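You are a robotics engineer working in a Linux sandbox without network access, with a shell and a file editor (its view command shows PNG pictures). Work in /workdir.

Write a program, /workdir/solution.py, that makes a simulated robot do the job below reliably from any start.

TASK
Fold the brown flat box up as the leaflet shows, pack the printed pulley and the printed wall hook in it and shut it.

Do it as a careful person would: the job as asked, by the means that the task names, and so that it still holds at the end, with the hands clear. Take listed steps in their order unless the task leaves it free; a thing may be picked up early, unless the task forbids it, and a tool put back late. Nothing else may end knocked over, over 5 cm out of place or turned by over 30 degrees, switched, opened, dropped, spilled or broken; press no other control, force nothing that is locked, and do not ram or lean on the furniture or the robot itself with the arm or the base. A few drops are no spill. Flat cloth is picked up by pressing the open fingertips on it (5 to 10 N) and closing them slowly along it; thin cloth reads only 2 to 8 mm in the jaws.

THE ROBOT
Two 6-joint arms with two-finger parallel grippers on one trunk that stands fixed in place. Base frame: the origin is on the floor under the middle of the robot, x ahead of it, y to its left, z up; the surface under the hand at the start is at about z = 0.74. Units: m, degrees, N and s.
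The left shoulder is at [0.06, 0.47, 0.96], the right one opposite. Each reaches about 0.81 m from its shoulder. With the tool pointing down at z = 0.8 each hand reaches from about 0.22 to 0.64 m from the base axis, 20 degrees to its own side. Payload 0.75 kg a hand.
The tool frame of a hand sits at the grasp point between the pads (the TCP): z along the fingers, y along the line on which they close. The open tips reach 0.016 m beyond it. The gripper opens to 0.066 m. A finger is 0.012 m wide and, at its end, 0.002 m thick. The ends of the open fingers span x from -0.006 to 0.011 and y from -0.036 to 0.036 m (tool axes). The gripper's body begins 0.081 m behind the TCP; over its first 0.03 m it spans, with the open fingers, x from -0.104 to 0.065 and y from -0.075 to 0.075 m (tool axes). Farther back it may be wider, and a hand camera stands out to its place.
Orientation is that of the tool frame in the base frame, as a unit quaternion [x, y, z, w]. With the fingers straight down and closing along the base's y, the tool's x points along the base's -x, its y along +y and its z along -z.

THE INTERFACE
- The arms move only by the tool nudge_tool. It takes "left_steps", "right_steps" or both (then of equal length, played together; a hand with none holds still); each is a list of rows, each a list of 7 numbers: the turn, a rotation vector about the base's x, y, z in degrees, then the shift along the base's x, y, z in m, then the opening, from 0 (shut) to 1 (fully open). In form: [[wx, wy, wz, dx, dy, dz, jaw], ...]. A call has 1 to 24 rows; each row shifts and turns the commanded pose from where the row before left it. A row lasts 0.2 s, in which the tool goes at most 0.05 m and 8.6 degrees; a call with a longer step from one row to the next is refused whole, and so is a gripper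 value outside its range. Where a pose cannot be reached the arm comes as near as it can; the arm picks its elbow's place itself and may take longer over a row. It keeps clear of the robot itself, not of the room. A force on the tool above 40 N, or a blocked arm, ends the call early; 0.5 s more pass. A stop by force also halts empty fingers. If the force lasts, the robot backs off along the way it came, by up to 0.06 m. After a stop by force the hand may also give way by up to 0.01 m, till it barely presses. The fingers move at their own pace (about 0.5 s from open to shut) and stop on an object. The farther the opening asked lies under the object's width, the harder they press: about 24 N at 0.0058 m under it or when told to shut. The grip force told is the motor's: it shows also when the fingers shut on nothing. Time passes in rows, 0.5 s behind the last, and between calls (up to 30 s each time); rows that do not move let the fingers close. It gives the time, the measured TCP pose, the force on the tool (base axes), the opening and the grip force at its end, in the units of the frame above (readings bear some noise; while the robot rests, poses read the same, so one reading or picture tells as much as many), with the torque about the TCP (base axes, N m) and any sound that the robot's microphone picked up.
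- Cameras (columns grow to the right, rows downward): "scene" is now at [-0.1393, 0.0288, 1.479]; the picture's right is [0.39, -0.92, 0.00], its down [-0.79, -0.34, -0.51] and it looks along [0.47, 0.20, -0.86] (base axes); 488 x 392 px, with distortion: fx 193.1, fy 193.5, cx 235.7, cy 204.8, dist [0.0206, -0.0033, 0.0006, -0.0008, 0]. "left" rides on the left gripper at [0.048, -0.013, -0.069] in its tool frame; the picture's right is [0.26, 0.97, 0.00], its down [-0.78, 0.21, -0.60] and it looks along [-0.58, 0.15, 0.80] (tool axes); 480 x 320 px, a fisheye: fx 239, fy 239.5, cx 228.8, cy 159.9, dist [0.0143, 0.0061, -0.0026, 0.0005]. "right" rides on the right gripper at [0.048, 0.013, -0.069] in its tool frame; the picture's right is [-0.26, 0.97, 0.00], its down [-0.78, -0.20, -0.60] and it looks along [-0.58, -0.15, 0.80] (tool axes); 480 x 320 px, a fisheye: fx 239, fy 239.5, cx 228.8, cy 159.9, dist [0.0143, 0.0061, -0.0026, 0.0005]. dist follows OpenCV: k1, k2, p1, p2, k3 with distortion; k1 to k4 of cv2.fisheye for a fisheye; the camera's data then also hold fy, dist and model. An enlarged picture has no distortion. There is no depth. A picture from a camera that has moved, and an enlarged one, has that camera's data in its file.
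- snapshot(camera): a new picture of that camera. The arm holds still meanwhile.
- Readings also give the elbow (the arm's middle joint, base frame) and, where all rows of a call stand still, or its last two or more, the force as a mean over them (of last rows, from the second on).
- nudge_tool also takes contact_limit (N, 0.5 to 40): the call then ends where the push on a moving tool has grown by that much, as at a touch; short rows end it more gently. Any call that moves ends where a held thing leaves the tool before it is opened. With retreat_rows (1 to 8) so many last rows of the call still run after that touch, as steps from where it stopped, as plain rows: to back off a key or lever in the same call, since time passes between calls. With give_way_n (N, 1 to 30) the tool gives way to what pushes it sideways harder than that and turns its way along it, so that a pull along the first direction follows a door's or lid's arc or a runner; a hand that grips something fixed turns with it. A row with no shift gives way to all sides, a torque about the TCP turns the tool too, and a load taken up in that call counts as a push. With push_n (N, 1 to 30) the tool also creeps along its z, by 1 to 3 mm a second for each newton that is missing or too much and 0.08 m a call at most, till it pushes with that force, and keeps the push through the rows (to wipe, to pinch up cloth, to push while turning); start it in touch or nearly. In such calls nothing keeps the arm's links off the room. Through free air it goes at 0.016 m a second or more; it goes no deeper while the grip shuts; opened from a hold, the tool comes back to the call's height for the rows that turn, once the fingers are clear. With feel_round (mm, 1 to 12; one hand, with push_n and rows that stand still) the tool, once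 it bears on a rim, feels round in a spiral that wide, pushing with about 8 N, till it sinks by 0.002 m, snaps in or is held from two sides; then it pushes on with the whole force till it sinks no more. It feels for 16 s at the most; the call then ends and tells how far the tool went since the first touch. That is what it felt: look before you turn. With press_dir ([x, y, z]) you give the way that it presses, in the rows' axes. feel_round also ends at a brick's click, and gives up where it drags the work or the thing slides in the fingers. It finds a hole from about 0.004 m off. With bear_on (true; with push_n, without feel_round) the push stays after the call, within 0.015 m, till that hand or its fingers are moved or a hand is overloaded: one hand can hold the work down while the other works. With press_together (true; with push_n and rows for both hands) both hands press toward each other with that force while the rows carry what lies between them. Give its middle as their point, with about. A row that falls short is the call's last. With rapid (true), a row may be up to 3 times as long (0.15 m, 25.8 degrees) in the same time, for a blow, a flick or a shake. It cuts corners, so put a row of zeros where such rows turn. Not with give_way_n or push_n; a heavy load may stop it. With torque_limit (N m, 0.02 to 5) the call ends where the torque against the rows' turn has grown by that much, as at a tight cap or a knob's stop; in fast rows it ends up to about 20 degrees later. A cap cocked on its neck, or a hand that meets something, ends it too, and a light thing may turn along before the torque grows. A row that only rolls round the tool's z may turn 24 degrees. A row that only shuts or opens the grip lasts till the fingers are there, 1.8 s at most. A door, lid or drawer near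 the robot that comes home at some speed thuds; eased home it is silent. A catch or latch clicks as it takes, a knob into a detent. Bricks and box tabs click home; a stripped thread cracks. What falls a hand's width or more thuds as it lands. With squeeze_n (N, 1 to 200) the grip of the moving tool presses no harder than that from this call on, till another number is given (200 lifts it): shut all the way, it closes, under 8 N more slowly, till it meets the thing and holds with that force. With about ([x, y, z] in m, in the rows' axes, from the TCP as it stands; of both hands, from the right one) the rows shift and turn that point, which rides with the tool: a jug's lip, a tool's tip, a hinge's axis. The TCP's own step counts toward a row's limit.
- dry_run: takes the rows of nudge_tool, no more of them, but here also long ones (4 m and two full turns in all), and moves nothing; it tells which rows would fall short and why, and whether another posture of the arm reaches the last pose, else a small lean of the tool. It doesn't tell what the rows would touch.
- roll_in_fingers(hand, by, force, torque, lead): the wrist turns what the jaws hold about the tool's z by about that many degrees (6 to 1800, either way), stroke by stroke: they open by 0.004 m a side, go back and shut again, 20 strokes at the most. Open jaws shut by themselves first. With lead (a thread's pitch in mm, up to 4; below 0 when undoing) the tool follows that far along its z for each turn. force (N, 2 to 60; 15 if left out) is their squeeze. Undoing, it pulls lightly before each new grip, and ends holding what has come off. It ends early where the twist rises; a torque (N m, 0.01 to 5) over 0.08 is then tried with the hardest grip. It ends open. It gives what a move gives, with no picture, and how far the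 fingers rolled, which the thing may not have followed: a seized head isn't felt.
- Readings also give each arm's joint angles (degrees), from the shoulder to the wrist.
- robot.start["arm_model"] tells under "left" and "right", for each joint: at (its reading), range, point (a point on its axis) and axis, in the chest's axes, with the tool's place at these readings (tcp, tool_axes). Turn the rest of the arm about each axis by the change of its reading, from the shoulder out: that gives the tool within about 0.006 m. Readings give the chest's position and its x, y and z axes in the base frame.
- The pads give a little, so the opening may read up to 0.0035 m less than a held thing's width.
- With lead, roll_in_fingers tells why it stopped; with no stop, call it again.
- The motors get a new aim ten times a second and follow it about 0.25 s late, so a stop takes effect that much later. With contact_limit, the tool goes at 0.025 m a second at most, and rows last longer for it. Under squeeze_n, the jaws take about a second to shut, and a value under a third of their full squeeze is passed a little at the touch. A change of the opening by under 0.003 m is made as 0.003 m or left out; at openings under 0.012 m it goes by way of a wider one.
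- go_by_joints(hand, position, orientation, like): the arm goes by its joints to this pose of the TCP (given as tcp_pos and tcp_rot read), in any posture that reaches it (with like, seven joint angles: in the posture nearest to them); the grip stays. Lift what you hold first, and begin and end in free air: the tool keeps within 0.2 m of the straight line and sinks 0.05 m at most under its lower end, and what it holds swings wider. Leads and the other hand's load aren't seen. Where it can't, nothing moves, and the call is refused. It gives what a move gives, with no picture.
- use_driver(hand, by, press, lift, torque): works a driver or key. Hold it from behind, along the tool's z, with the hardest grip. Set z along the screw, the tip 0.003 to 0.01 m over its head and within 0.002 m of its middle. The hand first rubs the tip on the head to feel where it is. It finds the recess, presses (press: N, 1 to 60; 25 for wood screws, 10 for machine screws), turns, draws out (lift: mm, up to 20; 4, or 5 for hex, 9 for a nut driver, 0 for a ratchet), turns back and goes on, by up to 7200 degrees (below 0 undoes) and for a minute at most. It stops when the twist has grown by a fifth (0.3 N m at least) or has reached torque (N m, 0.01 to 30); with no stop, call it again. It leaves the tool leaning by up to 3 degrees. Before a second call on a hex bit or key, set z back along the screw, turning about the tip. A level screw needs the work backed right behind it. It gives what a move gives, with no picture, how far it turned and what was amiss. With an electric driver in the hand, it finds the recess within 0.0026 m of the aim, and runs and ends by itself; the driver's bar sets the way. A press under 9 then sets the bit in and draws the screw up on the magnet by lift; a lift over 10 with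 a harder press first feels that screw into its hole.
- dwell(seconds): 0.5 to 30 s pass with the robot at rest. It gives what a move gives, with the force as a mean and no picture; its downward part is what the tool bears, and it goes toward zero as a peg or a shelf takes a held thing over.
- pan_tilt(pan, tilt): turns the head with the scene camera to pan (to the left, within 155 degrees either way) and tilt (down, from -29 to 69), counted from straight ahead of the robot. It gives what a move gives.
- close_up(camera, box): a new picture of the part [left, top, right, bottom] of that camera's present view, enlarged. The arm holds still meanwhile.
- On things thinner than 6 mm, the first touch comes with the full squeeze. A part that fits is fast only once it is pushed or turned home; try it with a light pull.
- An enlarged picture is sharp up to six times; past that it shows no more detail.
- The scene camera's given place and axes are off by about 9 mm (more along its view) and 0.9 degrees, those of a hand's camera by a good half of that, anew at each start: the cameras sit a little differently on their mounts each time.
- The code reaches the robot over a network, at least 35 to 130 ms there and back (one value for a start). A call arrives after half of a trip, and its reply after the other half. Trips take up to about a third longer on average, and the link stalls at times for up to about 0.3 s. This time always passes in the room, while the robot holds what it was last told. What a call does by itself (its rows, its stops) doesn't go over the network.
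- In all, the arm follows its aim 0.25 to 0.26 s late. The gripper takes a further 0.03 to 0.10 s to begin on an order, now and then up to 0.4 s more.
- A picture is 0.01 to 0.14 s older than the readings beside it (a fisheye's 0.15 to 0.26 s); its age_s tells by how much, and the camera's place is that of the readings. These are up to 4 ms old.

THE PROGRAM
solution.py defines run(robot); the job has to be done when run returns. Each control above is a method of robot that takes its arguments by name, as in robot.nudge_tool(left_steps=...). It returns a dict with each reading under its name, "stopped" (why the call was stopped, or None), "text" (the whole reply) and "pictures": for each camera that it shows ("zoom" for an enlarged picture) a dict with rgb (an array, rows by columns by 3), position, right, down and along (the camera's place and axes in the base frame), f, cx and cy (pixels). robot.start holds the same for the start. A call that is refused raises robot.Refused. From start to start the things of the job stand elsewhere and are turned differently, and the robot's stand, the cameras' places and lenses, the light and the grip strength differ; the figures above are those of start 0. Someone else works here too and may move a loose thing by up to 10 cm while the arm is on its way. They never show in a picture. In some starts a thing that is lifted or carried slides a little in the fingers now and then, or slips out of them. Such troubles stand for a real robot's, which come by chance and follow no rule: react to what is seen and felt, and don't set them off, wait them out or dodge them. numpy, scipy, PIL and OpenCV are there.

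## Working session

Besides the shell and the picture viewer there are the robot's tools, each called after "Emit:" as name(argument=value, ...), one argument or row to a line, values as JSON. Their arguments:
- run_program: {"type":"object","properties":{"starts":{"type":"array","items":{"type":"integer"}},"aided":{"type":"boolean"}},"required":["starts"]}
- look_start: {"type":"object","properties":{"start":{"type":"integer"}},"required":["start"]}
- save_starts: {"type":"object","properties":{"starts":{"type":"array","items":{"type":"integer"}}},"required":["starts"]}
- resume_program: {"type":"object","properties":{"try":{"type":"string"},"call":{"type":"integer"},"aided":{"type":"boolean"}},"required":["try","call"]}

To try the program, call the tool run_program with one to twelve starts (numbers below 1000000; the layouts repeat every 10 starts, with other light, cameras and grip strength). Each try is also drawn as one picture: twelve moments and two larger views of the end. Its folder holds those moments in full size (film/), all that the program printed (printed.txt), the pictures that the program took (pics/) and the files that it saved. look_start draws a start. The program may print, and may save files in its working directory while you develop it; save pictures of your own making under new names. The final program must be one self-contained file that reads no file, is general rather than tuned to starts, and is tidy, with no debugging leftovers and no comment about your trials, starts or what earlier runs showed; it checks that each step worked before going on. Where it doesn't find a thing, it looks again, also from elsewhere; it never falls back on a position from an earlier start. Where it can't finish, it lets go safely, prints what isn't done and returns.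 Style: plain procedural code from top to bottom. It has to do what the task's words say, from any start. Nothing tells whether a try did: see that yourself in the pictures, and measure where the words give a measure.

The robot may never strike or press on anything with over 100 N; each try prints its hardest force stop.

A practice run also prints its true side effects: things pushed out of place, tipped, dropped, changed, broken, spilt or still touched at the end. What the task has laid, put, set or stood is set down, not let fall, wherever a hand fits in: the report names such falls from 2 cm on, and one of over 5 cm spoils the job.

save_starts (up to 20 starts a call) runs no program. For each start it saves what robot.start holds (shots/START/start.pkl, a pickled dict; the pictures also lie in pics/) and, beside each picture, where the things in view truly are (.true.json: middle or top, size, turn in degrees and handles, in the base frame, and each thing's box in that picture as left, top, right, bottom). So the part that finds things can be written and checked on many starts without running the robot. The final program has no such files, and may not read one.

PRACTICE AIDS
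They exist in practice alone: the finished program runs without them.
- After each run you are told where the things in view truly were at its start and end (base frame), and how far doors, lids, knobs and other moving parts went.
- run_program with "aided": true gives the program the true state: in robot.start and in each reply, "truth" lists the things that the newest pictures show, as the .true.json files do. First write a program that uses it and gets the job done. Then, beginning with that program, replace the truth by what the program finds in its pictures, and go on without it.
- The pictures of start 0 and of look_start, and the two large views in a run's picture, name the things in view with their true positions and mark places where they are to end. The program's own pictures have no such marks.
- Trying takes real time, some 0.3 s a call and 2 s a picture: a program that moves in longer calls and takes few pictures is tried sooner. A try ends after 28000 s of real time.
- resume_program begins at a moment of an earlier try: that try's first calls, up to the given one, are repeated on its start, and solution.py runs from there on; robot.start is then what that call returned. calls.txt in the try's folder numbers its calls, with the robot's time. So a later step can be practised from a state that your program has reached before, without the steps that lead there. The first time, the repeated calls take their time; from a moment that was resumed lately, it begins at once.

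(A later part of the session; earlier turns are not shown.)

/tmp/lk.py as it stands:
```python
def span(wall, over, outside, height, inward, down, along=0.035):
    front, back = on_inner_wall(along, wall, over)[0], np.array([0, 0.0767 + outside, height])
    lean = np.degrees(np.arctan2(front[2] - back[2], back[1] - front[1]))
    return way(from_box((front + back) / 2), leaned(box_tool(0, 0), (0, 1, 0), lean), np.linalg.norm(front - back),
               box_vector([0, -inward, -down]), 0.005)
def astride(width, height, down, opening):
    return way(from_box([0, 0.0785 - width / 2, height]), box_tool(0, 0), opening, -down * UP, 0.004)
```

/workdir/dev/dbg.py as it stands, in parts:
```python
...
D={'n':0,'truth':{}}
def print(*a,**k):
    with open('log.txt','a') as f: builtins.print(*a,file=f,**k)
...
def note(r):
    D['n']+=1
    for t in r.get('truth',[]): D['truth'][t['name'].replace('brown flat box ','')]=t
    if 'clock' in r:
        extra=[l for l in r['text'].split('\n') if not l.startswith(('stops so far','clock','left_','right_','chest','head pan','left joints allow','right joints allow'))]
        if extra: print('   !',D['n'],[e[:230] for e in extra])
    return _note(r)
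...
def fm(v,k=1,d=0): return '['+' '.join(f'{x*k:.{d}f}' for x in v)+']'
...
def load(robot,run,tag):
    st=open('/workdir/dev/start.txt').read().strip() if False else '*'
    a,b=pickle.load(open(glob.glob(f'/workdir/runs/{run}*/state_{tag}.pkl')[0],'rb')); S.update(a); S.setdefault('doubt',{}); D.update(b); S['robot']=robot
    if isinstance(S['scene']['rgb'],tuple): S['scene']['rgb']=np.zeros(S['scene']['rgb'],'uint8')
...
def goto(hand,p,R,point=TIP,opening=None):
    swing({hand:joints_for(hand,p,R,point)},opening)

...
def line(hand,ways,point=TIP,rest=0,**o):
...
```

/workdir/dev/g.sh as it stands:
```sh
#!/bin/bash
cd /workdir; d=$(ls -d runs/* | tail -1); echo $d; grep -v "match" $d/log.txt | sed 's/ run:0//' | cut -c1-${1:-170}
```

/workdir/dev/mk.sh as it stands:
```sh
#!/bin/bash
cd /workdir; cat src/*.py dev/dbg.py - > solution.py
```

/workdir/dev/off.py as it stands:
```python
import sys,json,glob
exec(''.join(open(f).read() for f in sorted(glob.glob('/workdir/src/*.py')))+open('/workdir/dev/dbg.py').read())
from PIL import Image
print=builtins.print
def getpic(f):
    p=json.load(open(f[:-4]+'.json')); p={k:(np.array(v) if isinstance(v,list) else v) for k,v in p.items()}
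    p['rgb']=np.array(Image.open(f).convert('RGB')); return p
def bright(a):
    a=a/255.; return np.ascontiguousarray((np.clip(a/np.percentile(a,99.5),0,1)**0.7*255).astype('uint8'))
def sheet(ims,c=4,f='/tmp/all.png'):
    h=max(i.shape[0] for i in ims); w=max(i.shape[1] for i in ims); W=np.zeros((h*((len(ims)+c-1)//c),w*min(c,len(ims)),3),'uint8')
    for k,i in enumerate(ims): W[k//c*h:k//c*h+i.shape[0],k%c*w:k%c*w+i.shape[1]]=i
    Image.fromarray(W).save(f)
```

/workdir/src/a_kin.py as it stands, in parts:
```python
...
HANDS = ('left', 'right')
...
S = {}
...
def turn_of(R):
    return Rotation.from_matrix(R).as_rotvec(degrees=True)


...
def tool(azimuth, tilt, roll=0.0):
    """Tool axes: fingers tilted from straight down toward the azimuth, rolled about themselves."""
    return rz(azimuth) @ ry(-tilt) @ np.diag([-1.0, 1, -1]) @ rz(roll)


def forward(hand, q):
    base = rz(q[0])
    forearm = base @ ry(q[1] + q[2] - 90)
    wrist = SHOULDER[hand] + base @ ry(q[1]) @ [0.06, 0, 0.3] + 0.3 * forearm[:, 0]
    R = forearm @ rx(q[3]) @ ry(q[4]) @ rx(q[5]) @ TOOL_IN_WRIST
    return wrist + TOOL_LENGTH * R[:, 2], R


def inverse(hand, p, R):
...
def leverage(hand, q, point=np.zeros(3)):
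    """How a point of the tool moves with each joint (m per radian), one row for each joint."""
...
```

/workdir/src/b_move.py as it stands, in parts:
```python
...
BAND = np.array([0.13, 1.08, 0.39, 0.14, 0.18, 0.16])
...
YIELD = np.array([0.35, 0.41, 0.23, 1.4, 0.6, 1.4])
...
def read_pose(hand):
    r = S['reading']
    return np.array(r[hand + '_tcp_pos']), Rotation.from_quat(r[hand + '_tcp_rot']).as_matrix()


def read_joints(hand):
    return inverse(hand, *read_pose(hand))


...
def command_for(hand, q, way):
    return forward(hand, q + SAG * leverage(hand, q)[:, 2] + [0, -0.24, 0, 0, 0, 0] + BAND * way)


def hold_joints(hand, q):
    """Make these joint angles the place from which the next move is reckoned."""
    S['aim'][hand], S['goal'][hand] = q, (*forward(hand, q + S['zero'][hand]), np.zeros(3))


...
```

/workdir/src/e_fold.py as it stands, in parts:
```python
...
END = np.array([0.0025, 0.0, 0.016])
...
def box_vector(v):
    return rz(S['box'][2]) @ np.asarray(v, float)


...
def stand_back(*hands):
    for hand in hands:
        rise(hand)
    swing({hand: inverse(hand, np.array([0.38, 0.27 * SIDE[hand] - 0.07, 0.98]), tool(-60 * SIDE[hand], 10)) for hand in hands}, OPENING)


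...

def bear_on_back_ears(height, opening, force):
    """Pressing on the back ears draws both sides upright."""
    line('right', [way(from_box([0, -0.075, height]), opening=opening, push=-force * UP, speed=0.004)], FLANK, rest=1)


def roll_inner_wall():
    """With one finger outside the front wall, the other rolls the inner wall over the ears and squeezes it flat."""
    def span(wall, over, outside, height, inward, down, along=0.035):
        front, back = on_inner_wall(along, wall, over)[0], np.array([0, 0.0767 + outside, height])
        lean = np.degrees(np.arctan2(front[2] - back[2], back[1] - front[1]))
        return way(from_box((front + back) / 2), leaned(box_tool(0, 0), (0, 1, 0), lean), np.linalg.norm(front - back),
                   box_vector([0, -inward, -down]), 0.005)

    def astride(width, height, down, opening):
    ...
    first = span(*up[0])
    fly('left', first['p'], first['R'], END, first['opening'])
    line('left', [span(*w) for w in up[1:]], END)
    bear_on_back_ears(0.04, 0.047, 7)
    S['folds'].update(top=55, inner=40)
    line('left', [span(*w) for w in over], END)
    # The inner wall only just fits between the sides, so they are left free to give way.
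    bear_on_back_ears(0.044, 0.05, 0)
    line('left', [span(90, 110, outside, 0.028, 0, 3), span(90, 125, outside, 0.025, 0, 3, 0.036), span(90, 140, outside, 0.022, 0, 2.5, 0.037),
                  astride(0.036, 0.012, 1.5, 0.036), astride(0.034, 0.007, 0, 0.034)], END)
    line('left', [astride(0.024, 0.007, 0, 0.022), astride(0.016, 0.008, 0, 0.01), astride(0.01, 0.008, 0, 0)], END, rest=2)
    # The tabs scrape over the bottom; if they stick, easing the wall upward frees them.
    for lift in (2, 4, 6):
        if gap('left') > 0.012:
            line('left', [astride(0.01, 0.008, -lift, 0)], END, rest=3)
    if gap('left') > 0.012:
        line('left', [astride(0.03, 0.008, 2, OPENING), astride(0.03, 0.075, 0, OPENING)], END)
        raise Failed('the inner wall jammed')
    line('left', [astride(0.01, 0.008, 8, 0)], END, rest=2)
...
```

Emit:
resume_program(
  try="060_start1",
  call=340,
  aided=true,
)

```text
start 1: the program ran to its end; ended at 591 s after 6 calls; force stops 0; side effects: print box front is still touched; print box inner is still touched; picture: runs/067_start1/film.png
truly, at the start (base frame, m): brown flat box middle [0.481, 0.074, 0.741], turned 165.0 degrees; printed pulley middle [0.655, 0.1, 0.749], turned 90.0 degrees; brown flat box inside top [0.481, 0.073, 0.743], turned 165.0 degrees; printed wall hook middle [0.61, -0.205, 0.749], turned -101.0 degrees; planet gear middle [0.385, 0.695, 0.752], turned 101.0 degrees; planet gear middle [0.41, 0.772, 0.752], turned 112.0 degrees; brown flat box right lid wing middle [0.336, -0.092, 0.741], turned to 0.0 degrees (shut 90.0, open 0.0); brown flat box lid middle [0.429, -0.115, 0.741], turned to 0.0 degrees (shut 90.0, open 0.0); brown flat box right back ear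 middle [0.353, 0.006, 0.741], turned to 0.0 degrees (shut 90.0, open 0.0); sun gear middle [0.385, 0.535, 0.769], turned -83.0 degrees; brown flat box lid flap middle [0.405, -0.203, 0.741], turned to 0.0 degrees (shut 90.0, open 0.0); brown flat box back wall middle [0.454, -0.023, 0.741], turned to -0.0 degrees (shut 90.0, open 0.0); ring gear middle [0.56, 0.715, 0.748], turned -90.0 degrees; brown flat box left lid wing middle [0.52, -0.143, 0.741], turned to 0.0 degrees (shut 90.0, open 0.0); brown flat box right side middle [0.379, 0.102, 0.741], turned to -0.0 degrees (shut 90.0, open 0.0); brown flat box left back ear middle [0.556, -0.05, 0.741], turned to 0.0 degrees (shut 90.0, open 0.0)
truly, at the end (base frame, m): brown flat box middle [0.419, 0.088, 0.741], turned -180.0 degrees; printed pulley middle [0.655, 0.1, 0.749], turned 90.0 degrees; brown flat box inside top [0.419, 0.086, 0.743], turned -180.0 degrees; printed wall hook middle [0.61, -0.205, 0.749], turned -101.0 degrees; brown flat box inner wall middle [0.419, 0.145, 0.769], turned to 50.7 degrees (shut 90.0, open 0.0); brown flat box front wall middle [0.419, 0.164, 0.766], turned to 89.7 degrees (shut 90.0, open 0.0); brown flat box wall top middle [0.419, 0.161, 0.789], turned to 96.1 degrees (shut 90.0, open 0.0); brown flat box right front ear middle [0.367, 0.161, 0.766], turned to 89.6 degrees (shut 90.0, open 0.0); brown flat box right back ear middle [0.365, 0.013, 0.765], turned to 87.0 degrees (shut 90.0, open 0.0); brown flat box left back ear middle [0.474, 0.014, 0.765], turned to 87.8 degrees (shut 90.0, open 0.0); brown flat box back wall middle [0.42, -0.013, 0.741], turned to 0.0 degrees (shut 90.0, open 0.0); brown flat box left side middle [0.501, 0.088, 0.766], turned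 to 89.9 degrees (shut 90.0, open 0.0); brown flat box right side middle [0.338, 0.087, 0.766], turned to 89.9 degrees (shut 90.0, open 0.0); brown flat box lid middle [0.42, -0.109, 0.741], turned to -0.0 degrees (shut 90.0, open 0.0); brown flat box right lid wing middle [0.325, -0.112, 0.742], turned to 0.7 degrees (shut 90.0, open 0.0); brown flat box left lid wing middle [0.515, -0.111, 0.742], turned to 0.3 degrees (shut 90.0, open 0.0)
truly, parts that move: brown flat box right lid wing turns from 90 (shut) to 0 (open) degrees: 0 at the start, 0 to 0.7 on the way, 0.7 at the end; brown flat box lid turns from 90 (shut) to 0 (open) degrees: 0 at the start, -0.1 to 0 on the way, -0 at the end; brown flat box right back ear turns from 90 (shut) to 0 (open) degrees: 0 at the start, 0 to 87.4 on the way, 87 at the end; brown flat box lid flap turns from 90 (shut) to 0 (open) degrees: 0 at the start, 0 to 0 on the way, 0 at the end; brown flat box back wall turns from 90 (shut) to 0 (open) degrees: -0 at the start, -0 to 0.1 on the way, 0 at the end; brown flat box left lid wing turns from 90 (shut) to 0 (open) degrees: 0 at the start, 0 to 0.3 on the way, 0.3 at the end; brown flat box right side turns from 90 (shut) to 0 (open) degrees: -0 at the start, -0 to 90 on the way, 89.9 at the end; brown flat box left back ear turns from 90 (shut) to 0 (open) degrees: 0 at the start, 0 to 88.2 on the way, 87.8 at the end
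```

```bash
cd /workdir; dev/g.sh; sed -n '338,343p' runs/060_start1/calls.txt
```

```text
runs/067_start1
341 l [-0 62 25] e [-0 0 -3] F [-10 9 6] g44/0 box [-7 9 1] 1/0 sN=90.0 sF=90.0 fN=89.9 fF=89.9 bN=87 bF=88 F=90.4 T=97.0 I=28.1
343 l [-0 63 21] e [-0 -1 -2] F [-10 9 6] g37/1 box [-7 11 1] 1/0 sN=90.0 sF=90.0 fN=90.0 fF=90.0 F=90.5 T=98.0 I=36.8
345 l [2 61 7] e [2 -1 0] F [4 -3 6] g34/2 box [-6 7 1] 1/0 sN=89.9 sF=89.9 fN=89.6 fF=89.6 F=89.7 T=96.1 I=50.7
338 579.9 s nudge_tool
339 583.5 s nudge_tool
340 585.3 s nudge_tool
341 589.2 s nudge_tool
342 591.4 s nudge_tool
343 593.0 s nudge_tool
```

```bash
cd /workdir; (cat /tmp/lk.py; cat <<'E'
def run(robot):
    load(robot,'060_start1',340); D['ang']='F T I sN sF fN fF'; D['film']=('run',); D['at']=(0.0,0.05,0.09)
    outside=0.007
    line('left',[span(90, 110, outside, 0.028, 0, 3), span(90, 125, outside, 0.025, 0, 3, 0.036),span(90, 140, outside, 0.022, 0, 2.5, 0.037),astride(0.036, 0.012, 1.5, 0.036), astride(0.034, 0.007, 0, 0.034)],END)
E
) | dev/mk.sh
```

```text
(no output)
```

Emit:
resume_program(
  try="060_start1",
  call=340,
  aided=true,
)

```text
start 1: the program ran to its end; ended at 589 s after 2 calls; force stops 0; side effects: print box is still touched; print box front is still touched; print box inner is still touched; picture: runs/068_start1/film.png
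truly, at the start (base frame, m): brown flat box middle [0.481, 0.074, 0.741], turned 165.0 degrees; printed pulley middle [0.655, 0.1, 0.749], turned 90.0 degrees; brown flat box inside top [0.481, 0.073, 0.743], turned 165.0 degrees; printed wall hook middle [0.61, -0.205, 0.749], turned -101.0 degrees; planet gear middle [0.385, 0.695, 0.752], turned 101.0 degrees; planet gear middle [0.41, 0.772, 0.752], turned 112.0 degrees; brown flat box right lid wing middle [0.336, -0.092, 0.741], turned to 0.0 degrees (shut 90.0, open 0.0); brown flat box lid middle [0.429, -0.115, 0.741], turned to 0.0 degrees (shut 90.0, open 0.0); brown flat box right back ear middle [0.353, 0.006, 0.741], turned to 0.0 degrees (shut 90.0, open 0.0); sun gear middle [0.385, 0.535, 0.769], turned -83.0 degrees; brown flat box lid flap middle [0.405, -0.203, 0.741], turned to 0.0 degrees (shut 90.0, open 0.0); brown flat box back wall middle [0.454, -0.023, 0.741], turned to -0.0 degrees (shut 90.0, open 0.0); ring gear middle [0.56, 0.715, 0.748], turned -90.0 degrees; brown flat box left lid wing middle [0.52, -0.143, 0.741], turned to 0.0 degrees (shut 90.0, open 0.0); brown flat box right side middle [0.379, 0.102, 0.741], turned to -0.0 degrees (shut 90.0, open 0.0); brown flat box left back ear middle [0.556, -0.05, 0.741], turned to 0.0 degrees (shut 90.0, open 0.0)
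truly, at the end (base frame, m): brown flat box middle [0.418, 0.088, 0.745], turned -180.0 degrees; printed pulley middle [0.655, 0.1, 0.749], turned 90.0 degrees; brown flat box inside top [0.418, 0.087, 0.747], turned -180.0 degrees; printed wall hook middle [0.61, -0.205, 0.749], turned -101.0 degrees; brown flat box inner wall middle [0.418, 0.147, 0.777], turned to 68.5 degrees (shut 90.0, open 0.0); brown flat box front wall middle [0.418, 0.168, 0.766], turned to 85.4 degrees (shut 90.0, open 0.0); brown flat box wall top middle [0.418, 0.168, 0.791], turned to 70.1 degrees (shut 90.0, open 0.0); brown flat box left front ear middle [0.471, 0.163, 0.766], turned to 89.3 degrees (shut 90.0, open 0.0); brown flat box right front ear middle [0.365, 0.163, 0.767], turned to 89.3 degrees (shut 90.0, open 0.0); brown flat box left back ear middle [0.474, 0.016, 0.773], turned to 88.2 degrees (shut 90.0, open 0.0); brown flat box right back ear middle [0.364, 0.015, 0.773], turned to 87.4 degrees (shut 90.0, open 0.0); brown flat box back wall middle [0.419, -0.012, 0.749], turned to -1.9 degrees (shut 90.0, open 0.0); brown flat box left side middle [0.5, 0.09, 0.769], turned to 89.1 degrees (shut 90.0, open 0.0); brown flat box right side middle [0.336, 0.089, 0.77], turned to 89.1 degrees (shut 90.0, open 0.0); brown flat box lid middle [0.419, -0.108, 0.748], turned to -1.3 degrees (shut 90.0, open 0.0); brown flat box left lid wing middle [0.514, -0.11, 0.747], turned to 0.3 degrees (shut 90.0, open 0.0)
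truly, parts that move: brown flat box right lid wing turns from 90 (shut) to 0 (open) degrees: 0 at the start, 0 to 0.7 on the way, 0.7 at the end; brown flat box lid turns from 90 (shut) to 0 (open) degrees: 0 at the start, -1.3 to 0 on the way, -1.3 at the end; brown flat box right back ear turns from 90 (shut) to 0 (open) degrees: 0 at the start, 0 to 87.5 on the way, 87.4 at the end; brown flat box lid flap turns from 90 (shut) to 0 (open) degrees: 0 at the start, 0 to 0 on the way, 0 at the end; brown flat box back wall turns from 90 (shut) to 0 (open) degrees: -0 at the start, -1.9 to 0.1 on the way, -1.9 at the end; brown flat box left lid wing turns from 90 (shut) to 0 (open) degrees: 0 at the start, 0 to 0.3 on the way, 0.3 at the end; brown flat box right side turns from 90 (shut) to 0 (open) degrees: -0 at the start, -0 to 89.1 on the way, 89.1 at the end; brown flat box left back ear turns from 90 (shut) to 0 (open) degrees: 0 at the start, 0 to 88.2 on the way, 88.2 at the end
```

```bash
cd /workdir; dev/g.sh; ls runs/068_start1/film; ls runs/060_start1/pics | tail -50 | tr '\n' ' ' | cut -c1-600
```

```text
runs/068_start1
341 l [1 62 5] e [1 1 -2] F [0 0 3] g36/16 box [-7 7 5] 1/2 sN=89.1 sF=89.1 fN=89.3 fF=89.3 bN=88 bF=88 F=85.4 T=70.3 I=68.3 B=-2
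00_583s.png
01_583s.png
02_583s.png
03_583s.png
04_583s.png
05_583s.png
06_589s.png
07_589s.png
08_589s.png
09_589s.png
10_589s.png
11_589s.png
359_zoom.json 359_zoom.png 361_zoom.json 361_zoom.png 363_zoom.json 363_zoom.png 372_zoom.json 372_zoom.png 374_zoom.json 374_zoom.png 376_zoom.json 376_zoom.png 398_zoom.json 398_zoom.png 400_zoom.json 400_zoom.png 402_zoom.json 402_zoom.png 404_zoom.json 404_zoom.png 406_zoom.json 406_zoom.png 415_zoom.json 415_zoom.png 417_zoom.json 417_zoom.png 419_zoom.json 419_zoom.png 441_zoom.json 441_zoom.png 443_zoom.json 443_zoom.png 445_zoom.json 445_zoom.png 447_zoom.json 447_zoom.png 449_zoom.json 449_zoom.png 458_zoom.json 458_zoom.png 460_zoom.json 460_zoom.png 462_zoom.json 462_zoom.png 484_zo
```

```bash
cd /workdir; python3 - <<'E'
p='src/e_fold.py'; s=open(p).read()
a=s.index("    line('left', [span(90, 110, outside"); b=s.index("    line('left', [astride(0.024")
s=s[:a]+'''    # Dragging the box along keeps the front wall upright till the inner wall hooks behind the ears.
    for over in (108, 118, 128):
        S['box'] = S['box'] + [*box_vector([0, -0.003, 0])[:2], 0]
        line('left', [span(90, over, 0.005, 0.026, 0.5, 3)], END)
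    line('left', [span(90, 140, 0.005, 0.022, 0, 2.5, 0.037)], END)
    line('left', [astride(0.036, 0.012, 1.5, 0.036), astride(0.034, 0.007, 0, 0.034)], END)
'''+s[b:]
open(p,'w').write(s)
E
(cat /tmp/lk.py; cat <<'E'
def run(robot):
    load(robot,'060_start1',340); D['ang']='F T I sN sF'
    for over in (108, 118, 128):
        S['box'] = S['box'] + [*box_vector([0, -0.003, 0])[:2], 0]
        line('left', [span(90, over, 0.005, 0.026, 0.5, 3)], END)
    line('left', [span(90, 140, 0.005, 0.022, 0, 2.5, 0.037)], END)
    line('left', [astride(0.036, 0.012, 1.5, 0.036), astride(0.034, 0.007, 0, 0.034)], END)
    line('left', [astride(0.024, 0.007, 0, 0.022), astride(0.016, 0.008, 0, 0.01), astride(0.01, 0.008, 0, 0)], END, rest=2)
E
) | dev/mk.sh
```

```text
(no output)
```

Emit:
resume_program(
  try="060_start1",
  call=340,
  aided=true,
)

```text
start 1: the program ran to its end; ended at 596 s after 8 calls; force stops 0; side effects: print box front is still touched; print box inner is still touched; picture: runs/069_start1/film.png
truly, at the start (base frame, m): brown flat box middle [0.481, 0.074, 0.741], turned 165.0 degrees; printed pulley middle [0.655, 0.1, 0.749], turned 90.0 degrees; brown flat box inside top [0.481, 0.073, 0.743], turned 165.0 degrees; printed wall hook middle [0.61, -0.205, 0.749], turned -101.0 degrees; planet gear middle [0.385, 0.695, 0.752], turned 101.0 degrees; planet gear middle [0.41, 0.772, 0.752], turned 112.0 degrees; brown flat box right lid wing middle [0.336, -0.092, 0.741], turned to 0.0 degrees (shut 90.0, open 0.0); brown flat box lid middle [0.429, -0.115, 0.741], turned to 0.0 degrees (shut 90.0, open 0.0); brown flat box right back ear middle [0.353, 0.006, 0.741], turned to 0.0 degrees (shut 90.0, open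 0.0); sun gear middle [0.385, 0.535, 0.769], turned -83.0 degrees; brown flat box lid flap middle [0.405, -0.203, 0.741], turned to 0.0 degrees (shut 90.0, open 0.0); brown flat box back wall middle [0.454, -0.023, 0.741], turned to -0.0 degrees (shut 90.0, open 0.0); ring gear middle [0.56, 0.715, 0.748], turned -90.0 degrees; brown flat box left lid wing middle [0.52, -0.143, 0.741], turned to 0.0 degrees (shut 90.0, open 0.0); brown flat box right side middle [0.379, 0.102, 0.741], turned to -0.0 degrees (shut 90.0, open 0.0); brown flat box left back ear middle [0.556, -0.05, 0.741], turned to 0.0 degrees (shut 90.0, open 0.0)
truly, at the end (base frame, m): brown flat box middle [0.419, 0.078, 0.742], turned -180.0 degrees; printed pulley middle [0.655, 0.1, 0.749], turned 90.0 degrees; brown flat box inside top [0.419, 0.076, 0.744], turned -180.0 degrees; printed wall hook middle [0.61, -0.205, 0.749], turned -101.0 degrees; brown flat box inner wall middle [0.419, 0.142, 0.769], turned to 82.3 degrees (shut 90.0, open 0.0); brown flat box front wall middle [0.419, 0.155, 0.767], turned to 88.6 degrees (shut 90.0, open 0.0); brown flat box wall top middle [0.419, 0.152, 0.791], turned to 83.2 degrees (shut 90.0, open 0.0); brown flat box right front ear middle [0.366, 0.151, 0.767], turned to 89.5 degrees (shut 90.0, open 0.0); brown flat box left back ear middle [0.474, 0.003, 0.766], turned to 87.8 degrees (shut 90.0, open 0.0); brown flat box right back ear middle [0.364, 0.003, 0.766], turned to 87.0 degrees (shut 90.0, open 0.0); brown flat box back wall middle [0.419, -0.023, 0.741], turned to 0.5 degrees (shut 90.0, open 0.0); brown flat box left side middle [0.501, 0.078, 0.766], turned to 89.1 degrees (shut 90.0, open 0.0); brown flat box right side middle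 [0.337, 0.077, 0.766], turned to 89.2 degrees (shut 90.0, open 0.0); brown flat box lid middle [0.419, -0.119, 0.741], turned to -0.0 degrees (shut 90.0, open 0.0); brown flat box left lid wing middle [0.515, -0.121, 0.742], turned to 0.3 degrees (shut 90.0, open 0.0); brown flat box right lid wing middle [0.324, -0.122, 0.742], turned to 0.7 degrees (shut 90.0, open 0.0)
truly, parts that move: brown flat box right lid wing turns from 90 (shut) to 0 (open) degrees: 0 at the start, 0 to 0.7 on the way, 0.7 at the end; brown flat box lid turns from 90 (shut) to 0 (open) degrees: 0 at the start, -0.1 to 0 on the way, -0 at the end; brown flat box right back ear turns from 90 (shut) to 0 (open) degrees: 0 at the start, 0 to 87.4 on the way, 87 at the end; brown flat box lid flap turns from 90 (shut) to 0 (open) degrees: 0 at the start, 0 to 0 on the way, 0 at the end; brown flat box back wall turns from 90 (shut) to 0 (open) degrees: -0 at the start, -0 to 0.5 on the way, 0.5 at the end; brown flat box left lid wing turns from 90 (shut) to 0 (open) degrees: 0 at the start, 0 to 0.3 on the way, 0.3 at the end; brown flat box right side turns from 90 (shut) to 0 (open) degrees: -0 at the start, -0 to 90 on the way, 89.2 at the end; brown flat box left back ear turns from 90 (shut) to 0 (open) degrees: 0 at the start, 0 to 88.2 on the way, 87.8 at the end
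```

```bash
cd /workdir; dev/g.sh; sed -n '/Trying to lock/,$p' runs/060_start1/log.txt | grep -v "rise:\|match 1\|pry:\|hold:\|back_off" | sed 's/roll_inner_wall/roll/;s/bear_on_back_ears/bear/' | cut -c1-140 | head -16
```

```text
runs/069_start1
341 l [0 60 30] e [0 1 -3] F [-9 8 5] g48/1 box [-7 10 1] 1/0 sN=89.0 sF=89.0 bN=87 bF=88 F=90.5 T=86.5 I=25.0
342 l [0 62 27] e [0 2 -3] F [-11 10 6] g42/2 box [-7 12 1] 1/0 sN=89.5 sF=89.5 F=90.5 T=93.0 I=26.3
343 l [0 64 24] e [0 3 -3] F [-12 12 6] g40/1 box [-7 12 1] 1/0 sN=90.0 sF=90.0 F=90.3 T=97.6 I=29.3
   ! 344 ['stopped in row 2 (left hand): the held thing left the tool; the commanded pose is now the measured one']
345 l [1 64 20] e [1 1 -2] F [-8 8 3] g36/2 box [-7 11 1] 1/0 sN=90.0 sF=90.0 F=90.5 T=97.8 I=38.6
   ! 346 ['stopped in row 7 (left hand): the held thing left the tool; the commanded pose is now the measured one']
347 l [4 60 16] e [4 -2 9] F [-5 5 7] g34/1 box [-4 5 1] 1/0 sN=90.0 sF=90.0 F=90.5 T=98.0 I=45.8
348 l [2 68 17] e [2 -5 9] F [12 -12 -5] g18/24 box [-6 6 2] 1/0 sN=89.2 sF=89.1 F=88.6 T=83.2 I=82.2
Trying to lock the front wall: the inner wall jammed.
353 located [0.426 0.072 -0.299] None box [-7 6 1] 0/0 sN=81 sF=78 fN=81 fF=79 bN=87 bF=88 F=54 T=38 I=64 t=615
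369 located [0.423 0.082 0.116] None box [-7 5 2] 1/0 sN=81 sF=78 fN=80 fF=77 bN=87 bF=88 F=50 T=39 I=63 t=633
374 lock_front:4 r [1 -77 46] e [1 0 -3] F [6 3 10] g65/0 box [-6 5 1] 1/0 sF=80
375 bear:2 r [1 -74 42] e [1 1 -1] F [-9 -9 19] g53/0 box [-6 5 1] 1/0 sN=87 sF=86 fN=85 fF=84 bN=90 bF=90
378 roll:21 l [2 80 51] e [2 1 -0] F [-3 3 -7] g50/0 box [-6 5 1] 1/0 fN=87 fF=86 F=61
379 bear:2 r [1 -73 39] e [1 2 -1] F [-5 -7 15] g48/0 box [-6 5 2] 1/0 sN=90 sF=89 fN=88 fF=87
380 roll:24 l [1 60 38] e [1 -0 -1] F [-10 10 3] g39/1 box [-6 5 1] 1/0 fF=89 bN=92 F=87 T=48
381 bear:2 r [0 -72 42] e [0 3 -2] F [5 5 -8] g50/0 box [-6 0 1] 1/0 sN=87 sF=87 bN=88 bF=88 F=79 T=52 I=65
382 roll:27 l [-0 62 4] e [-0 1 -3] F [0 1 5] g32/4 box [-6 5 3] 1/1 sN=88 sF=88 F=87 T=59 I=88 B=-2
383 roll:29 l [-0 74 5] e [-0 1 -3] F [12 -11 -8] g22/31 box [-6 14 4] 1/0 F=90 T=36 I=123
384 roll:33 l [0 74 6] e [0 1 -2] F [-0 1 -8] g22/30 box [-6 14 6] 1/0 T=34 I=125
385 roll:33 l [3 73 9] e [3 -1 1] F [-3 1 -10] g21/29 box [-4 12 9] 1/0
386 roll:33 l [5 72 12] e [5 -2 4] F [12 -10 -10] g21/28 box [-2 11 11] 1/1 bN=89 bF=91 I=127
388 roll:35 l [-2 65 67] e [-2 2 -8] F [-1 0 -12] g66/0 box [-8 -12 46] 1/22 fN=90 bN=99 bF=86 I=130 B=11 L=9
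Trying to lock the front wall: the inner wall jammed.
```

```bash
cd /workdir; dev/mk.sh <<'E'
def run(robot):
    load(robot,'069_start1',345)
    h='left'; S['reading']=robot.start; print(robot.start['stopped'])
    p0,R0=read_pose(h); q0=read_joints(h); pc,Rc=command_for(h,q0,np.zeros(6))
    print('sag lead',fm(pc-p0,1000,1),fm(turn_of(Rc@R0.T),1,2), 'F',S['reading'][h+'_force'])
    note(robot.dwell(seconds=1)); print('drift',fm(read_pose(h)[0]-p0,1000,1))
    tot=np.zeros(3)
    for d in ((0,0,0.08),(0,0,0.03),(0,0,-0.03),(0.03,0,0.0),(-0.03,0,0)):
        q=read_joints(h)
        note(robot.nudge_tool(left_steps=[[0,0,0,d[0]/6,d[1]/6,d[2]/6,1]]*6+[[0,0,0,0,0,0,1]]*2)); tot+=d
        w=np.clip((read_joints(h)-q)/0.1,-1,1)
        p1,R1=command_for(h,read_joints(h),w)
        print(d,'implied command at stop - measured',fm(p1-tot-p0,1000,1),fm(turn_of(R1@R0.T),1,2),w)
E
sed -n '343,348p' runs/069_start1/calls.txt
```

```text
343 588.4 s nudge_tool
344 590.0 s nudge_tool
345 590.8 s nudge_tool
346 593.3 s nudge_tool
347 594.1 s nudge_tool
348 596.4 s nudge_tool
```

Emit:
resume_program(
  try="069_start1",
  call=346,
)

```text
start 1: the program ran to its end; ended at 606 s after 6 calls; force stops 0; side effects: none; picture: runs/070_start1/film.png
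truly, at the start (base frame, m): brown flat box middle [0.481, 0.074, 0.741], turned 165.0 degrees; printed pulley middle [0.655, 0.1, 0.749], turned 90.0 degrees; brown flat box inside top [0.481, 0.073, 0.743], turned 165.0 degrees; printed wall hook middle [0.61, -0.205, 0.749], turned -101.0 degrees; planet gear middle [0.385, 0.695, 0.752], turned 101.0 degrees; planet gear middle [0.41, 0.772, 0.752], turned 112.0 degrees; brown flat box right lid wing middle [0.336, -0.092, 0.741], turned to 0.0 degrees (shut 90.0, open 0.0); brown flat box lid middle [0.429, -0.115, 0.741], turned to 0.0 degrees (shut 90.0, open 0.0); brown flat box right back ear middle [0.353, 0.006, 0.741], turned to 0.0 degrees (shut 90.0, open 0.0); sun gear middle [0.385, 0.535, 0.769], turned -83.0 degrees; brown flat box lid flap middle [0.405, -0.203, 0.741], turned to 0.0 degrees (shut 90.0, open 0.0); brown flat box back wall middle [0.454, -0.023, 0.741], turned to -0.0 degrees (shut 90.0, open 0.0); ring gear middle [0.56, 0.715, 0.748], turned -90.0 degrees; brown flat box left lid wing middle [0.52, -0.143, 0.741], turned to 0.0 degrees (shut 90.0, open 0.0); brown flat box right side middle [0.379, 0.102, 0.741], turned to -0.0 degrees (shut 90.0, open 0.0); brown flat box left back ear middle [0.556, -0.05, 0.741], turned to 0.0 degrees (shut 90.0, open 0.0)
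truly, at the end (base frame, m): brown flat box middle [0.42, 0.07, 0.742], turned -180.0 degrees; printed pulley middle [0.655, 0.1, 0.749], turned 90.0 degrees; brown flat box inside top [0.42, 0.068, 0.743], turned -180.0 degrees; printed wall hook middle [0.61, -0.205, 0.749], turned -101.0 degrees; brown flat box inner wall middle [0.419, 0.156, 0.804], turned to 21.9 degrees (shut 90.0, open 0.0); brown flat box wall top middle [0.419, 0.174, 0.784], turned to 56.7 degrees (shut 90.0, open 0.0); brown flat box left back ear middle [0.48, -0.004, 0.771], turned to 87.9 degrees (shut 90.0, open 0.0); brown flat box front wall middle [0.419, 0.161, 0.761], turned to 54.0 degrees (shut 90.0, open 0.0); brown flat box right back ear middle [0.361, -0.005, 0.769], turned to 87.1 degrees (shut 90.0, open 0.0); brown flat box left front ear middle [0.478, 0.149, 0.771], turned to 79.0 degrees (shut 90.0, open 0.0); brown flat box right front ear middle [0.363, 0.148, 0.77], turned to 81.1 degrees (shut 90.0, open 0.0); brown flat box back wall middle [0.42, -0.031, 0.742], turned to -0.0 degrees (shut 90.0, open 0.0); brown flat box left side middle [0.506, 0.07, 0.765], turned to 78.0 degrees (shut 90.0, open 0.0); brown flat box right side middle [0.334, 0.07, 0.765], turned to 81.0 degrees (shut 90.0, open 0.0); brown flat box lid middle [0.42, -0.126, 0.741], turned to 0.0 degrees (shut 90.0, open 0.0); brown flat box left lid wing middle [0.516, -0.129, 0.742], turned to 0.3 degrees (shut 90.0, open 0.0)
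truly, parts that move: brown flat box right lid wing turns from 90 (shut) to 0 (open) degrees: 0 at the start, 0 to 0.7 on the way, 0.7 at the end; brown flat box lid turns from 90 (shut) to 0 (open) degrees: 0 at the start, -0.1 to 0 on the way, 0 at the end; brown flat box right back ear turns from 90 (shut) to 0 (open) degrees: 0 at the start, 0 to 87.4 on the way, 87.1 at the end; brown flat box lid flap turns from 90 (shut) to 0 (open) degrees: 0 at the start, 0 to 0 on the way, 0 at the end; brown flat box back wall turns from 90 (shut) to 0 (open) degrees: -0 at the start, -0 to 0.1 on the way, -0 at the end; brown flat box left lid wing turns from 90 (shut) to 0 (open) degrees: 0 at the start, 0 to 0.3 on the way, 0.3 at the end; brown flat box right side turns from 90 (shut) to 0 (open) degrees: -0 at the start, -0 to 90 on the way, 81 at the end; brown flat box left back ear turns from 90 (shut) to 0 (open) degrees: 0 at the start, 0 to 88.2 on the way, 87.9 at the end
```

```bash
cd /workdir; dev/g.sh
```

```text
runs/070_start1
stopped in row 7 (left hand): the held thing left the tool; the commanded pose is now the measured one
sag lead [4.5 -4.0 12.5] [-1.06 -1.20 -0.00] F [0.4, -0.7, -0.1]
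drift [0.0 0.0 0.0]
(0, 0, 0.08) implied command at stop - measured [2.6 -3.3 9.7] [-0.69 -0.87 -0.31] [-0.4885 -1.     -1.     -0.1548  1.      1.    ]
(0, 0, 0.03) implied command at stop - measured [3.3 -2.9 9.9] [-0.79 -0.70 0.03] [ 0.4498 -1.     -1.     -1.      1.      0.5423]
(0, 0, -0.03) implied command at stop - measured [6.5 -5.2 27.2] [-2.03 -2.49 0.07] [-0.0223 -0.8155  1.      0.6676 -1.     -0.7489]
(0.03, 0, 0.0) implied command at stop - measured [3.4 -3.1 10.1] [-0.81 -0.70 -0.00] [ 1.      1.     -1.     -0.5743  1.      1.    ]
(-0.03, 0, 0) implied command at stop - measured [3.7 -2.4 8.6] [-0.72 -0.84 -0.08] [-1.     -1.      1.      0.1592 -1.     -1.    ]
```

Emit:
resume_program(
  try="069_start1",
  call=344,
)

```text
start 1: the program ran to its end; ended at 603 s after 6 calls; force stops 0; side effects: none; picture: runs/071_start1/film.png
truly, at the start (base frame, m): brown flat box middle [0.481, 0.074, 0.741], turned 165.0 degrees; printed pulley middle [0.655, 0.1, 0.749], turned 90.0 degrees; brown flat box inside top [0.481, 0.073, 0.743], turned 165.0 degrees; printed wall hook middle [0.61, -0.205, 0.749], turned -101.0 degrees; planet gear middle [0.385, 0.695, 0.752], turned 101.0 degrees; planet gear middle [0.41, 0.772, 0.752], turned 112.0 degrees; brown flat box right lid wing middle [0.336, -0.092, 0.741], turned to 0.0 degrees (shut 90.0, open 0.0); brown flat box lid middle [0.429, -0.115, 0.741], turned to 0.0 degrees (shut 90.0, open 0.0); brown flat box right back ear middle [0.353, 0.006, 0.741], turned to 0.0 degrees (shut 90.0, open 0.0); sun gear middle [0.385, 0.535, 0.769], turned -83.0 degrees; brown flat box lid flap middle [0.405, -0.203, 0.741], turned to 0.0 degrees (shut 90.0, open 0.0); brown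 flat box back wall middle [0.454, -0.023, 0.741], turned to -0.0 degrees (shut 90.0, open 0.0); ring gear middle [0.56, 0.715, 0.748], turned -90.0 degrees; brown flat box left lid wing middle [0.52, -0.143, 0.741], turned to 0.0 degrees (shut 90.0, open 0.0); brown flat box right side middle [0.379, 0.102, 0.741], turned to -0.0 degrees (shut 90.0, open 0.0); brown flat box left back ear middle [0.556, -0.05, 0.741], turned to 0.0 degrees (shut 90.0, open 0.0)
truly, at the end (base frame, m): brown flat box middle [0.417, 0.075, 0.742], turned -179.0 degrees; printed pulley middle [0.655, 0.1, 0.749], turned 90.0 degrees; brown flat box inside top [0.417, 0.074, 0.743], turned -179.0 degrees; printed wall hook middle [0.61, -0.205, 0.749], turned -101.0 degrees; brown flat box inner wall middle [0.416, 0.164, 0.806], turned to 16.9 degrees (shut 90.0, open 0.0); brown flat box wall top middle [0.415, 0.179, 0.784], turned to 54.6 degrees (shut 90.0, open 0.0); brown flat box left back ear middle [0.478, 0.002, 0.771], turned to 87.9 degrees (shut 90.0, open 0.0); brown flat box right back ear middle [0.36, 0.0, 0.769], turned to 87.1 degrees (shut 90.0, open 0.0); brown flat box back wall middle [0.419, -0.025, 0.742], turned to -0.0 degrees (shut 90.0, open 0.0); brown flat box front wall middle [0.416, 0.166, 0.761], turned to 53.9 degrees (shut 90.0, open 0.0); brown flat box left front ear middle [0.474, 0.155, 0.771], turned to 79.0 degrees (shut 90.0, open 0.0); brown flat box right front ear middle [0.359, 0.152, 0.77], turned to 81.0 degrees (shut 90.0, open 0.0); brown flat box right side middle [0.332, 0.074, 0.765], turned to 81.0 degrees (shut 90.0, open 0.0); brown flat box left side middle [0.504, 0.077, 0.765], turned to 78.0 degrees (shut 90.0, open 0.0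); brown flat box lid middle [0.42, -0.121, 0.741], turned to 0.0 degrees (shut 90.0, open 0.0); brown flat box left lid wing middle [0.516, -0.122, 0.742], turned to 0.3 degrees (shut 90.0, open 0.0)
truly, parts that move: brown flat box right lid wing turns from 90 (shut) to 0 (open) degrees: 0 at the start, 0 to 0.7 on the way, 0.7 at the end; brown flat box lid turns from 90 (shut) to 0 (open) degrees: 0 at the start, -0.1 to 0 on the way, 0 at the end; brown flat box right back ear turns from 90 (shut) to 0 (open) degrees: 0 at the start, 0 to 87.4 on the way, 87.1 at the end; brown flat box lid flap turns from 90 (shut) to 0 (open) degrees: 0 at the start, 0 to 0 on the way, 0 at the end; brown flat box back wall turns from 90 (shut) to 0 (open) degrees: -0 at the start, -0 to 0.1 on the way, -0 at the end; brown flat box left lid wing turns from 90 (shut) to 0 (open) degrees: 0 at the start, 0 to 0.3 on the way, 0.3 at the end; brown flat box right side turns from 90 (shut) to 0 (open) degrees: -0 at the start, -0 to 90 on the way, 81 at the end; brown flat box left back ear turns from 90 (shut) to 0 (open) degrees: 0 at the start, 0 to 88.2 on the way, 87.9 at the end
```

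```bash
cd /workdir; dev/g.sh
```

```text
runs/071_start1
stopped in row 2 (left hand): the held thing left the tool; the commanded pose is now the measured one
sag lead [4.4 -3.8 12.2] [-1.04 -1.19 -0.00] F [-0.4, 0.1, -0.5]
drift [0.0 0.0 0.1]
(0, 0, 0.08) implied command at stop - measured [2.5 -5.2 8.8] [-0.99 -0.81 -0.29] [-0.8131 -1.     -1.     -0.915   1.      0.7308]
(0, 0, 0.03) implied command at stop - measured [3.1 -3.8 9.5] [-0.90 -0.90 -0.11] [ 0.0853 -1.     -1.      0.0217  1.      0.0374]
(0, 0, -0.03) implied command at stop - measured [5.7 -5.1 27.0] [-2.34 -2.40 -0.14] [ 0.5913 -0.9623  1.     -0.4353 -1.      0.7694]
(0.03, 0, 0.0) implied command at stop - measured [3.5 -3.0 9.3] [-0.86 -1.06 -0.07] [ 1.  1. -1.  1.  1.  1.]
(-0.03, 0, 0) implied command at stop - measured [3.6 -2.7 8.7] [-0.91 -0.76 -0.04] [-1.     -1.      1.     -0.8282 -1.     -1.    ]
```

```bash
cd /workdir; cat > /tmp/t5.py <<'E'
exec(open('/workdir/dev/off.py').read())
def torques(hand,q,r):
    R0=forward(hand,q)[1]
    spin=np.array([turn_of(forward(hand,q+st)[1]@R0.T) for st in 0.001*np.eye(6)])/0.001
    return -(leverage(hand,q)@r[hand+'_force']+spin@r[hand+'_wrist_torque'])
for run in sys.argv[1:]:
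  out={h:[] for h in HANDS}
  for f in sorted(glob.glob('/workdir/runs/%s/state_*.pkl'%run),key=lambda f:int(f.split('_')[-1][:-4])):
    a,b=pickle.load(open(f,'rb')); S.update(a); r=a['reading']
    for h in HANDS:
        q=read_joints(h); t=torques(h,q,r)
        p,R=command_for(h,q,YIELD*t/BAND); p0,R0=a['command'][h]
        out[h].append([b['n'],*(p-p0)*1000,*turn_of(R@R0.T),*t,*(inverse(h,p0,R0)-inverse(h,p,R))])
  for h in HANDS:
    o=np.array(out[h]); print(run,h,len(o),'mean',fm(np.median(o[:,1:7],0),1,1),'sd',fm(o[:,1:7].std(0),1,1),'step sd',fm(np.median(np.abs(np.diff(o[:,1:7],axis=0)),0),1,2))
    print('   slope',fm([np.polyfit(o[:,7+j],o[:,13+j],1)[0] for j in range(6)],1,2),'offset',fm(np.median(o[:,13:],0),1,2))
    print('   z',fm(o[::6,3],1,0))
E
python3 /tmp/t5.py 060_start4 060_start8 060_start1 069_start1
```

```text
060_start4 left 200 mean [-1.5 2.1 -3.8 0.5 0.5 0.1] sd [5.9 4.0 9.1 1.2 1.3 0.6] step sd [2.11 1.76 2.86 0.49 0.55 0.15]
   slope [-0.29 -0.10 -0.13 -0.83 -0.55 -0.37] offset [-0.01 -0.29 -0.16 0.01 -0.22 0.02]
   z [-3 -14 -10 -7 -24 -4 8 -6 -2 -10 -13 -15 -15 -0 2 -0 -17 -11 -0 6 3 10 -18 3 2 -10 -8 -13 -1 -3 -1 -10 0 4]
060_start4 right 200 mean [-2.8 -1.4 -1.3 -0.2 0.3 0.0] sd [5.5 4.1 9.3 1.1 1.4 0.8] step sd [2.29 1.71 3.51 0.44 0.66 0.22]
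   slope [-0.24 -0.13 -0.07 -1.25 -0.55 0.12] offset [-0.05 -0.19 -0.09 0.14 -0.52 -0.09]
   z [-8 -8 -2 -8 -3 -1 -2 8 7 -16 -9 15 6 -7 -2 -17 -12 -11 -5 -24 -13 -10 6 2 -7 6 5 8 4 3 4 13 6 6]
060_start8 left 287 mean [-1.0 1.4 -3.9 0.4 0.5 0.1] sd [6.0 4.4 10.0 1.4 1.5 0.5] step sd [2.17 1.66 2.84 0.50 0.45 0.14]
   slope [-0.25 -0.10 -0.14 -0.88 -0.55 0.45] offset [-0.02 -0.40 -0.02 -0.00 -0.17 0.07]
   z [-1 -13 -11 -3 -0 -8 -25 -5 9 -7 -5 -16 -12 -5 -11 -5 -2 5 -4 24 -11 0 -10 -5 -2 11 5 -9 -12 -9 -7 -6 -6 -10 -4 -7 -7 4 15 32 -1 -7 -1 -1 1 3 -0 16]
060_start8 right 287 mean [-3.3 -1.5 -2.4 -0.3 0.6 0.1] sd [6.6 4.5 9.5 1.3 1.7 0.8] step sd [2.40 1.66 3.07 0.42 0.59 0.19]
   slope [-0.25 -0.13 -0.09 -1.12 -0.60 0.44] offset [0.01 -0.15 -0.15 0.01 -0.38 -0.05]
   z [-11 -8 -3 -4 -3 -7 -9 -3 1 8 7 -19 -8 15 5 -7 -7 2 -7 -4 -11 -5 7 -17 -9 11 -9 -9 -2 1 -9 13 3 -0 5 -10 6 -9 -1 -0 -1 29 -11 7 -7 -4 14 4]
060_start1 left 218 mean [-0.3 0.7 -1.3 0.3 0.3 0.0] sd [5.8 3.5 7.6 1.2 1.3 0.6] step sd [2.82 1.77 3.53 0.52 0.59 0.17]
   slope [-0.30 -0.09 -0.11 -1.19 -0.54 -1.65] offset [-0.02 -0.30 0.23 0.01 -0.36 0.06]
   z [-2 -14 -4 -8 3 1 9 3 -5 -1 -2 -12 -12 -10 4 -1 2 -1 24 -9 -10 -8 -4 -10 11 3 2 -7 0 1 5 7 -27 -4 7 -13 0]
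060_start1 right 218 mean [-1.2 -1.1 -4.0 -0.6 0.4 0.1] sd [5.9 4.3 9.3 1.1 1.5 0.8] step sd [2.40 1.42 3.60 0.41 0.48 0.26]
   slope [-0.28 -0.11 -0.11 -0.79 -0.54 -0.61] offset [-0.07 -0.41 0.06 0.18 -0.52 -0.16]
   z [-9 -10 -7 -13 -7 -6 2 2 5 9 9 -11 -10 2 0 -1 -0 -8 -18 -11 -4 -25 -7 -11 8 8 -3 -11 7 -1 1 -15 10 -1 -15 7 1]
069_start1 left 6 mean [10.2 -6.5 12.1 -2.1 -2.3 0.2] sd [7.2 6.0 6.9 1.8 1.6 0.4] step sd [1.62 2.29 1.62 0.77 0.43 0.32]
   slope [0.17 -0.13 -0.11 -1.90 -0.68 -3.02] offset [-0.17 1.09 0.47 0.48 1.38 -0.18]
   z [12]
069_start1 right 6 mean [-0.5 5.2 15.5 1.7 -0.4 0.7] sd [3.5 1.2 7.2 0.7 0.3 0.6] step sd [4.01 0.76 3.56 0.21 0.22 0.53]
   slope [-0.35 0.45 -0.17 -2.35 -0.62 0.28] offset [-0.21 0.77 0.74 -0.26 -0.85 -0.37]
   z [8]
```

```bash
cd /workdir; grep -h -A1 "left the tool" runs/05[5-9]*/log.txt runs/06*/log.txt | grep -v "^--\|left the tool" | cut -c1-75 | sort | uniq | head -30; dev/mk.sh <<'E'
def probe(h,p0,R0,tag):
    pc,Rc=command_for(h,inverse(h,p0,R0),np.zeros(6)); tot=np.zeros(3); o=[]
    for d in ((0,0,0.08),(0.03,0,0.0),(-0.03,0,0)):
        q=read_joints(h)
        note(S['robot'].nudge_tool(**{h+'_steps':[[0,0,0,d[0]/6,d[1]/6,d[2]/6,1]]*6+[[0,0,0,0,0,0,1]]*2})); tot+=d
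        w=np.clip((read_joints(h)-q)/0.1,-1,1)
        p1,R1=command_for(h,read_joints(h),w); o.append(fm(p1-tot-p0,1000,1))
    print(tag,h,'sag',fm(pc-p0,1000,1),'implied',*o)
def run(robot):
    load(robot,'069_start1',345); S['reading']=robot.start
    print(robot.start['right_force'],read_pose('right')[0],S['command']['right'][0])
    probe('right',*read_pose('right'),'other')
    probe('left',*read_pose('left'),'slip')
    for h in HANDS: S['command'][h]=command_for(h,read_joints(h),np.zeros(6)); hold_joints(h,read_joints(h)); S['doubt'][h]=0.9
    stand_back(*HANDS)
    goto('right',np.array([0.40,-0.33,0.77]),tool(0,10),END,0.01)
    r=note(robot.nudge_tool(right_steps=[[0,0,0,0,0,-0.005,0.15]]*22)); print(r['stopped'],r['right_force'],r['left_force'])
    P={h:read_pose(h) for h in HANDS}
    probe('right',*P['right'],'force'); probe('left',*P['left'],'other')
E
```

```text
304 run:0 l [-1 60 10] e [-1 -1 -2] F [-4 2 1] g36/0 box [3 -2 1] -1/0 bN=9
345 run:0 l [1 64 20] e [1 1 -2] F [-8 8 3] g36/2 box [-7 11 1] 1/0 sN=90.0
347 run:0 l [4 60 16] e [4 -2 9] F [-5 5 7] g34/1 box [-4 5 1] 1/0 sN=90.0 
360 run:0 l [1 62 6] e [1 0 -1] F [9 -7 1] g34/2 box [-6 7 1] 1/0 sN=90.0 s
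376 run:0 r [49 -179 107] e [4 1 3] F [1 0 -10] g14/3 box [-0 1 2] -1/0 B=4
```

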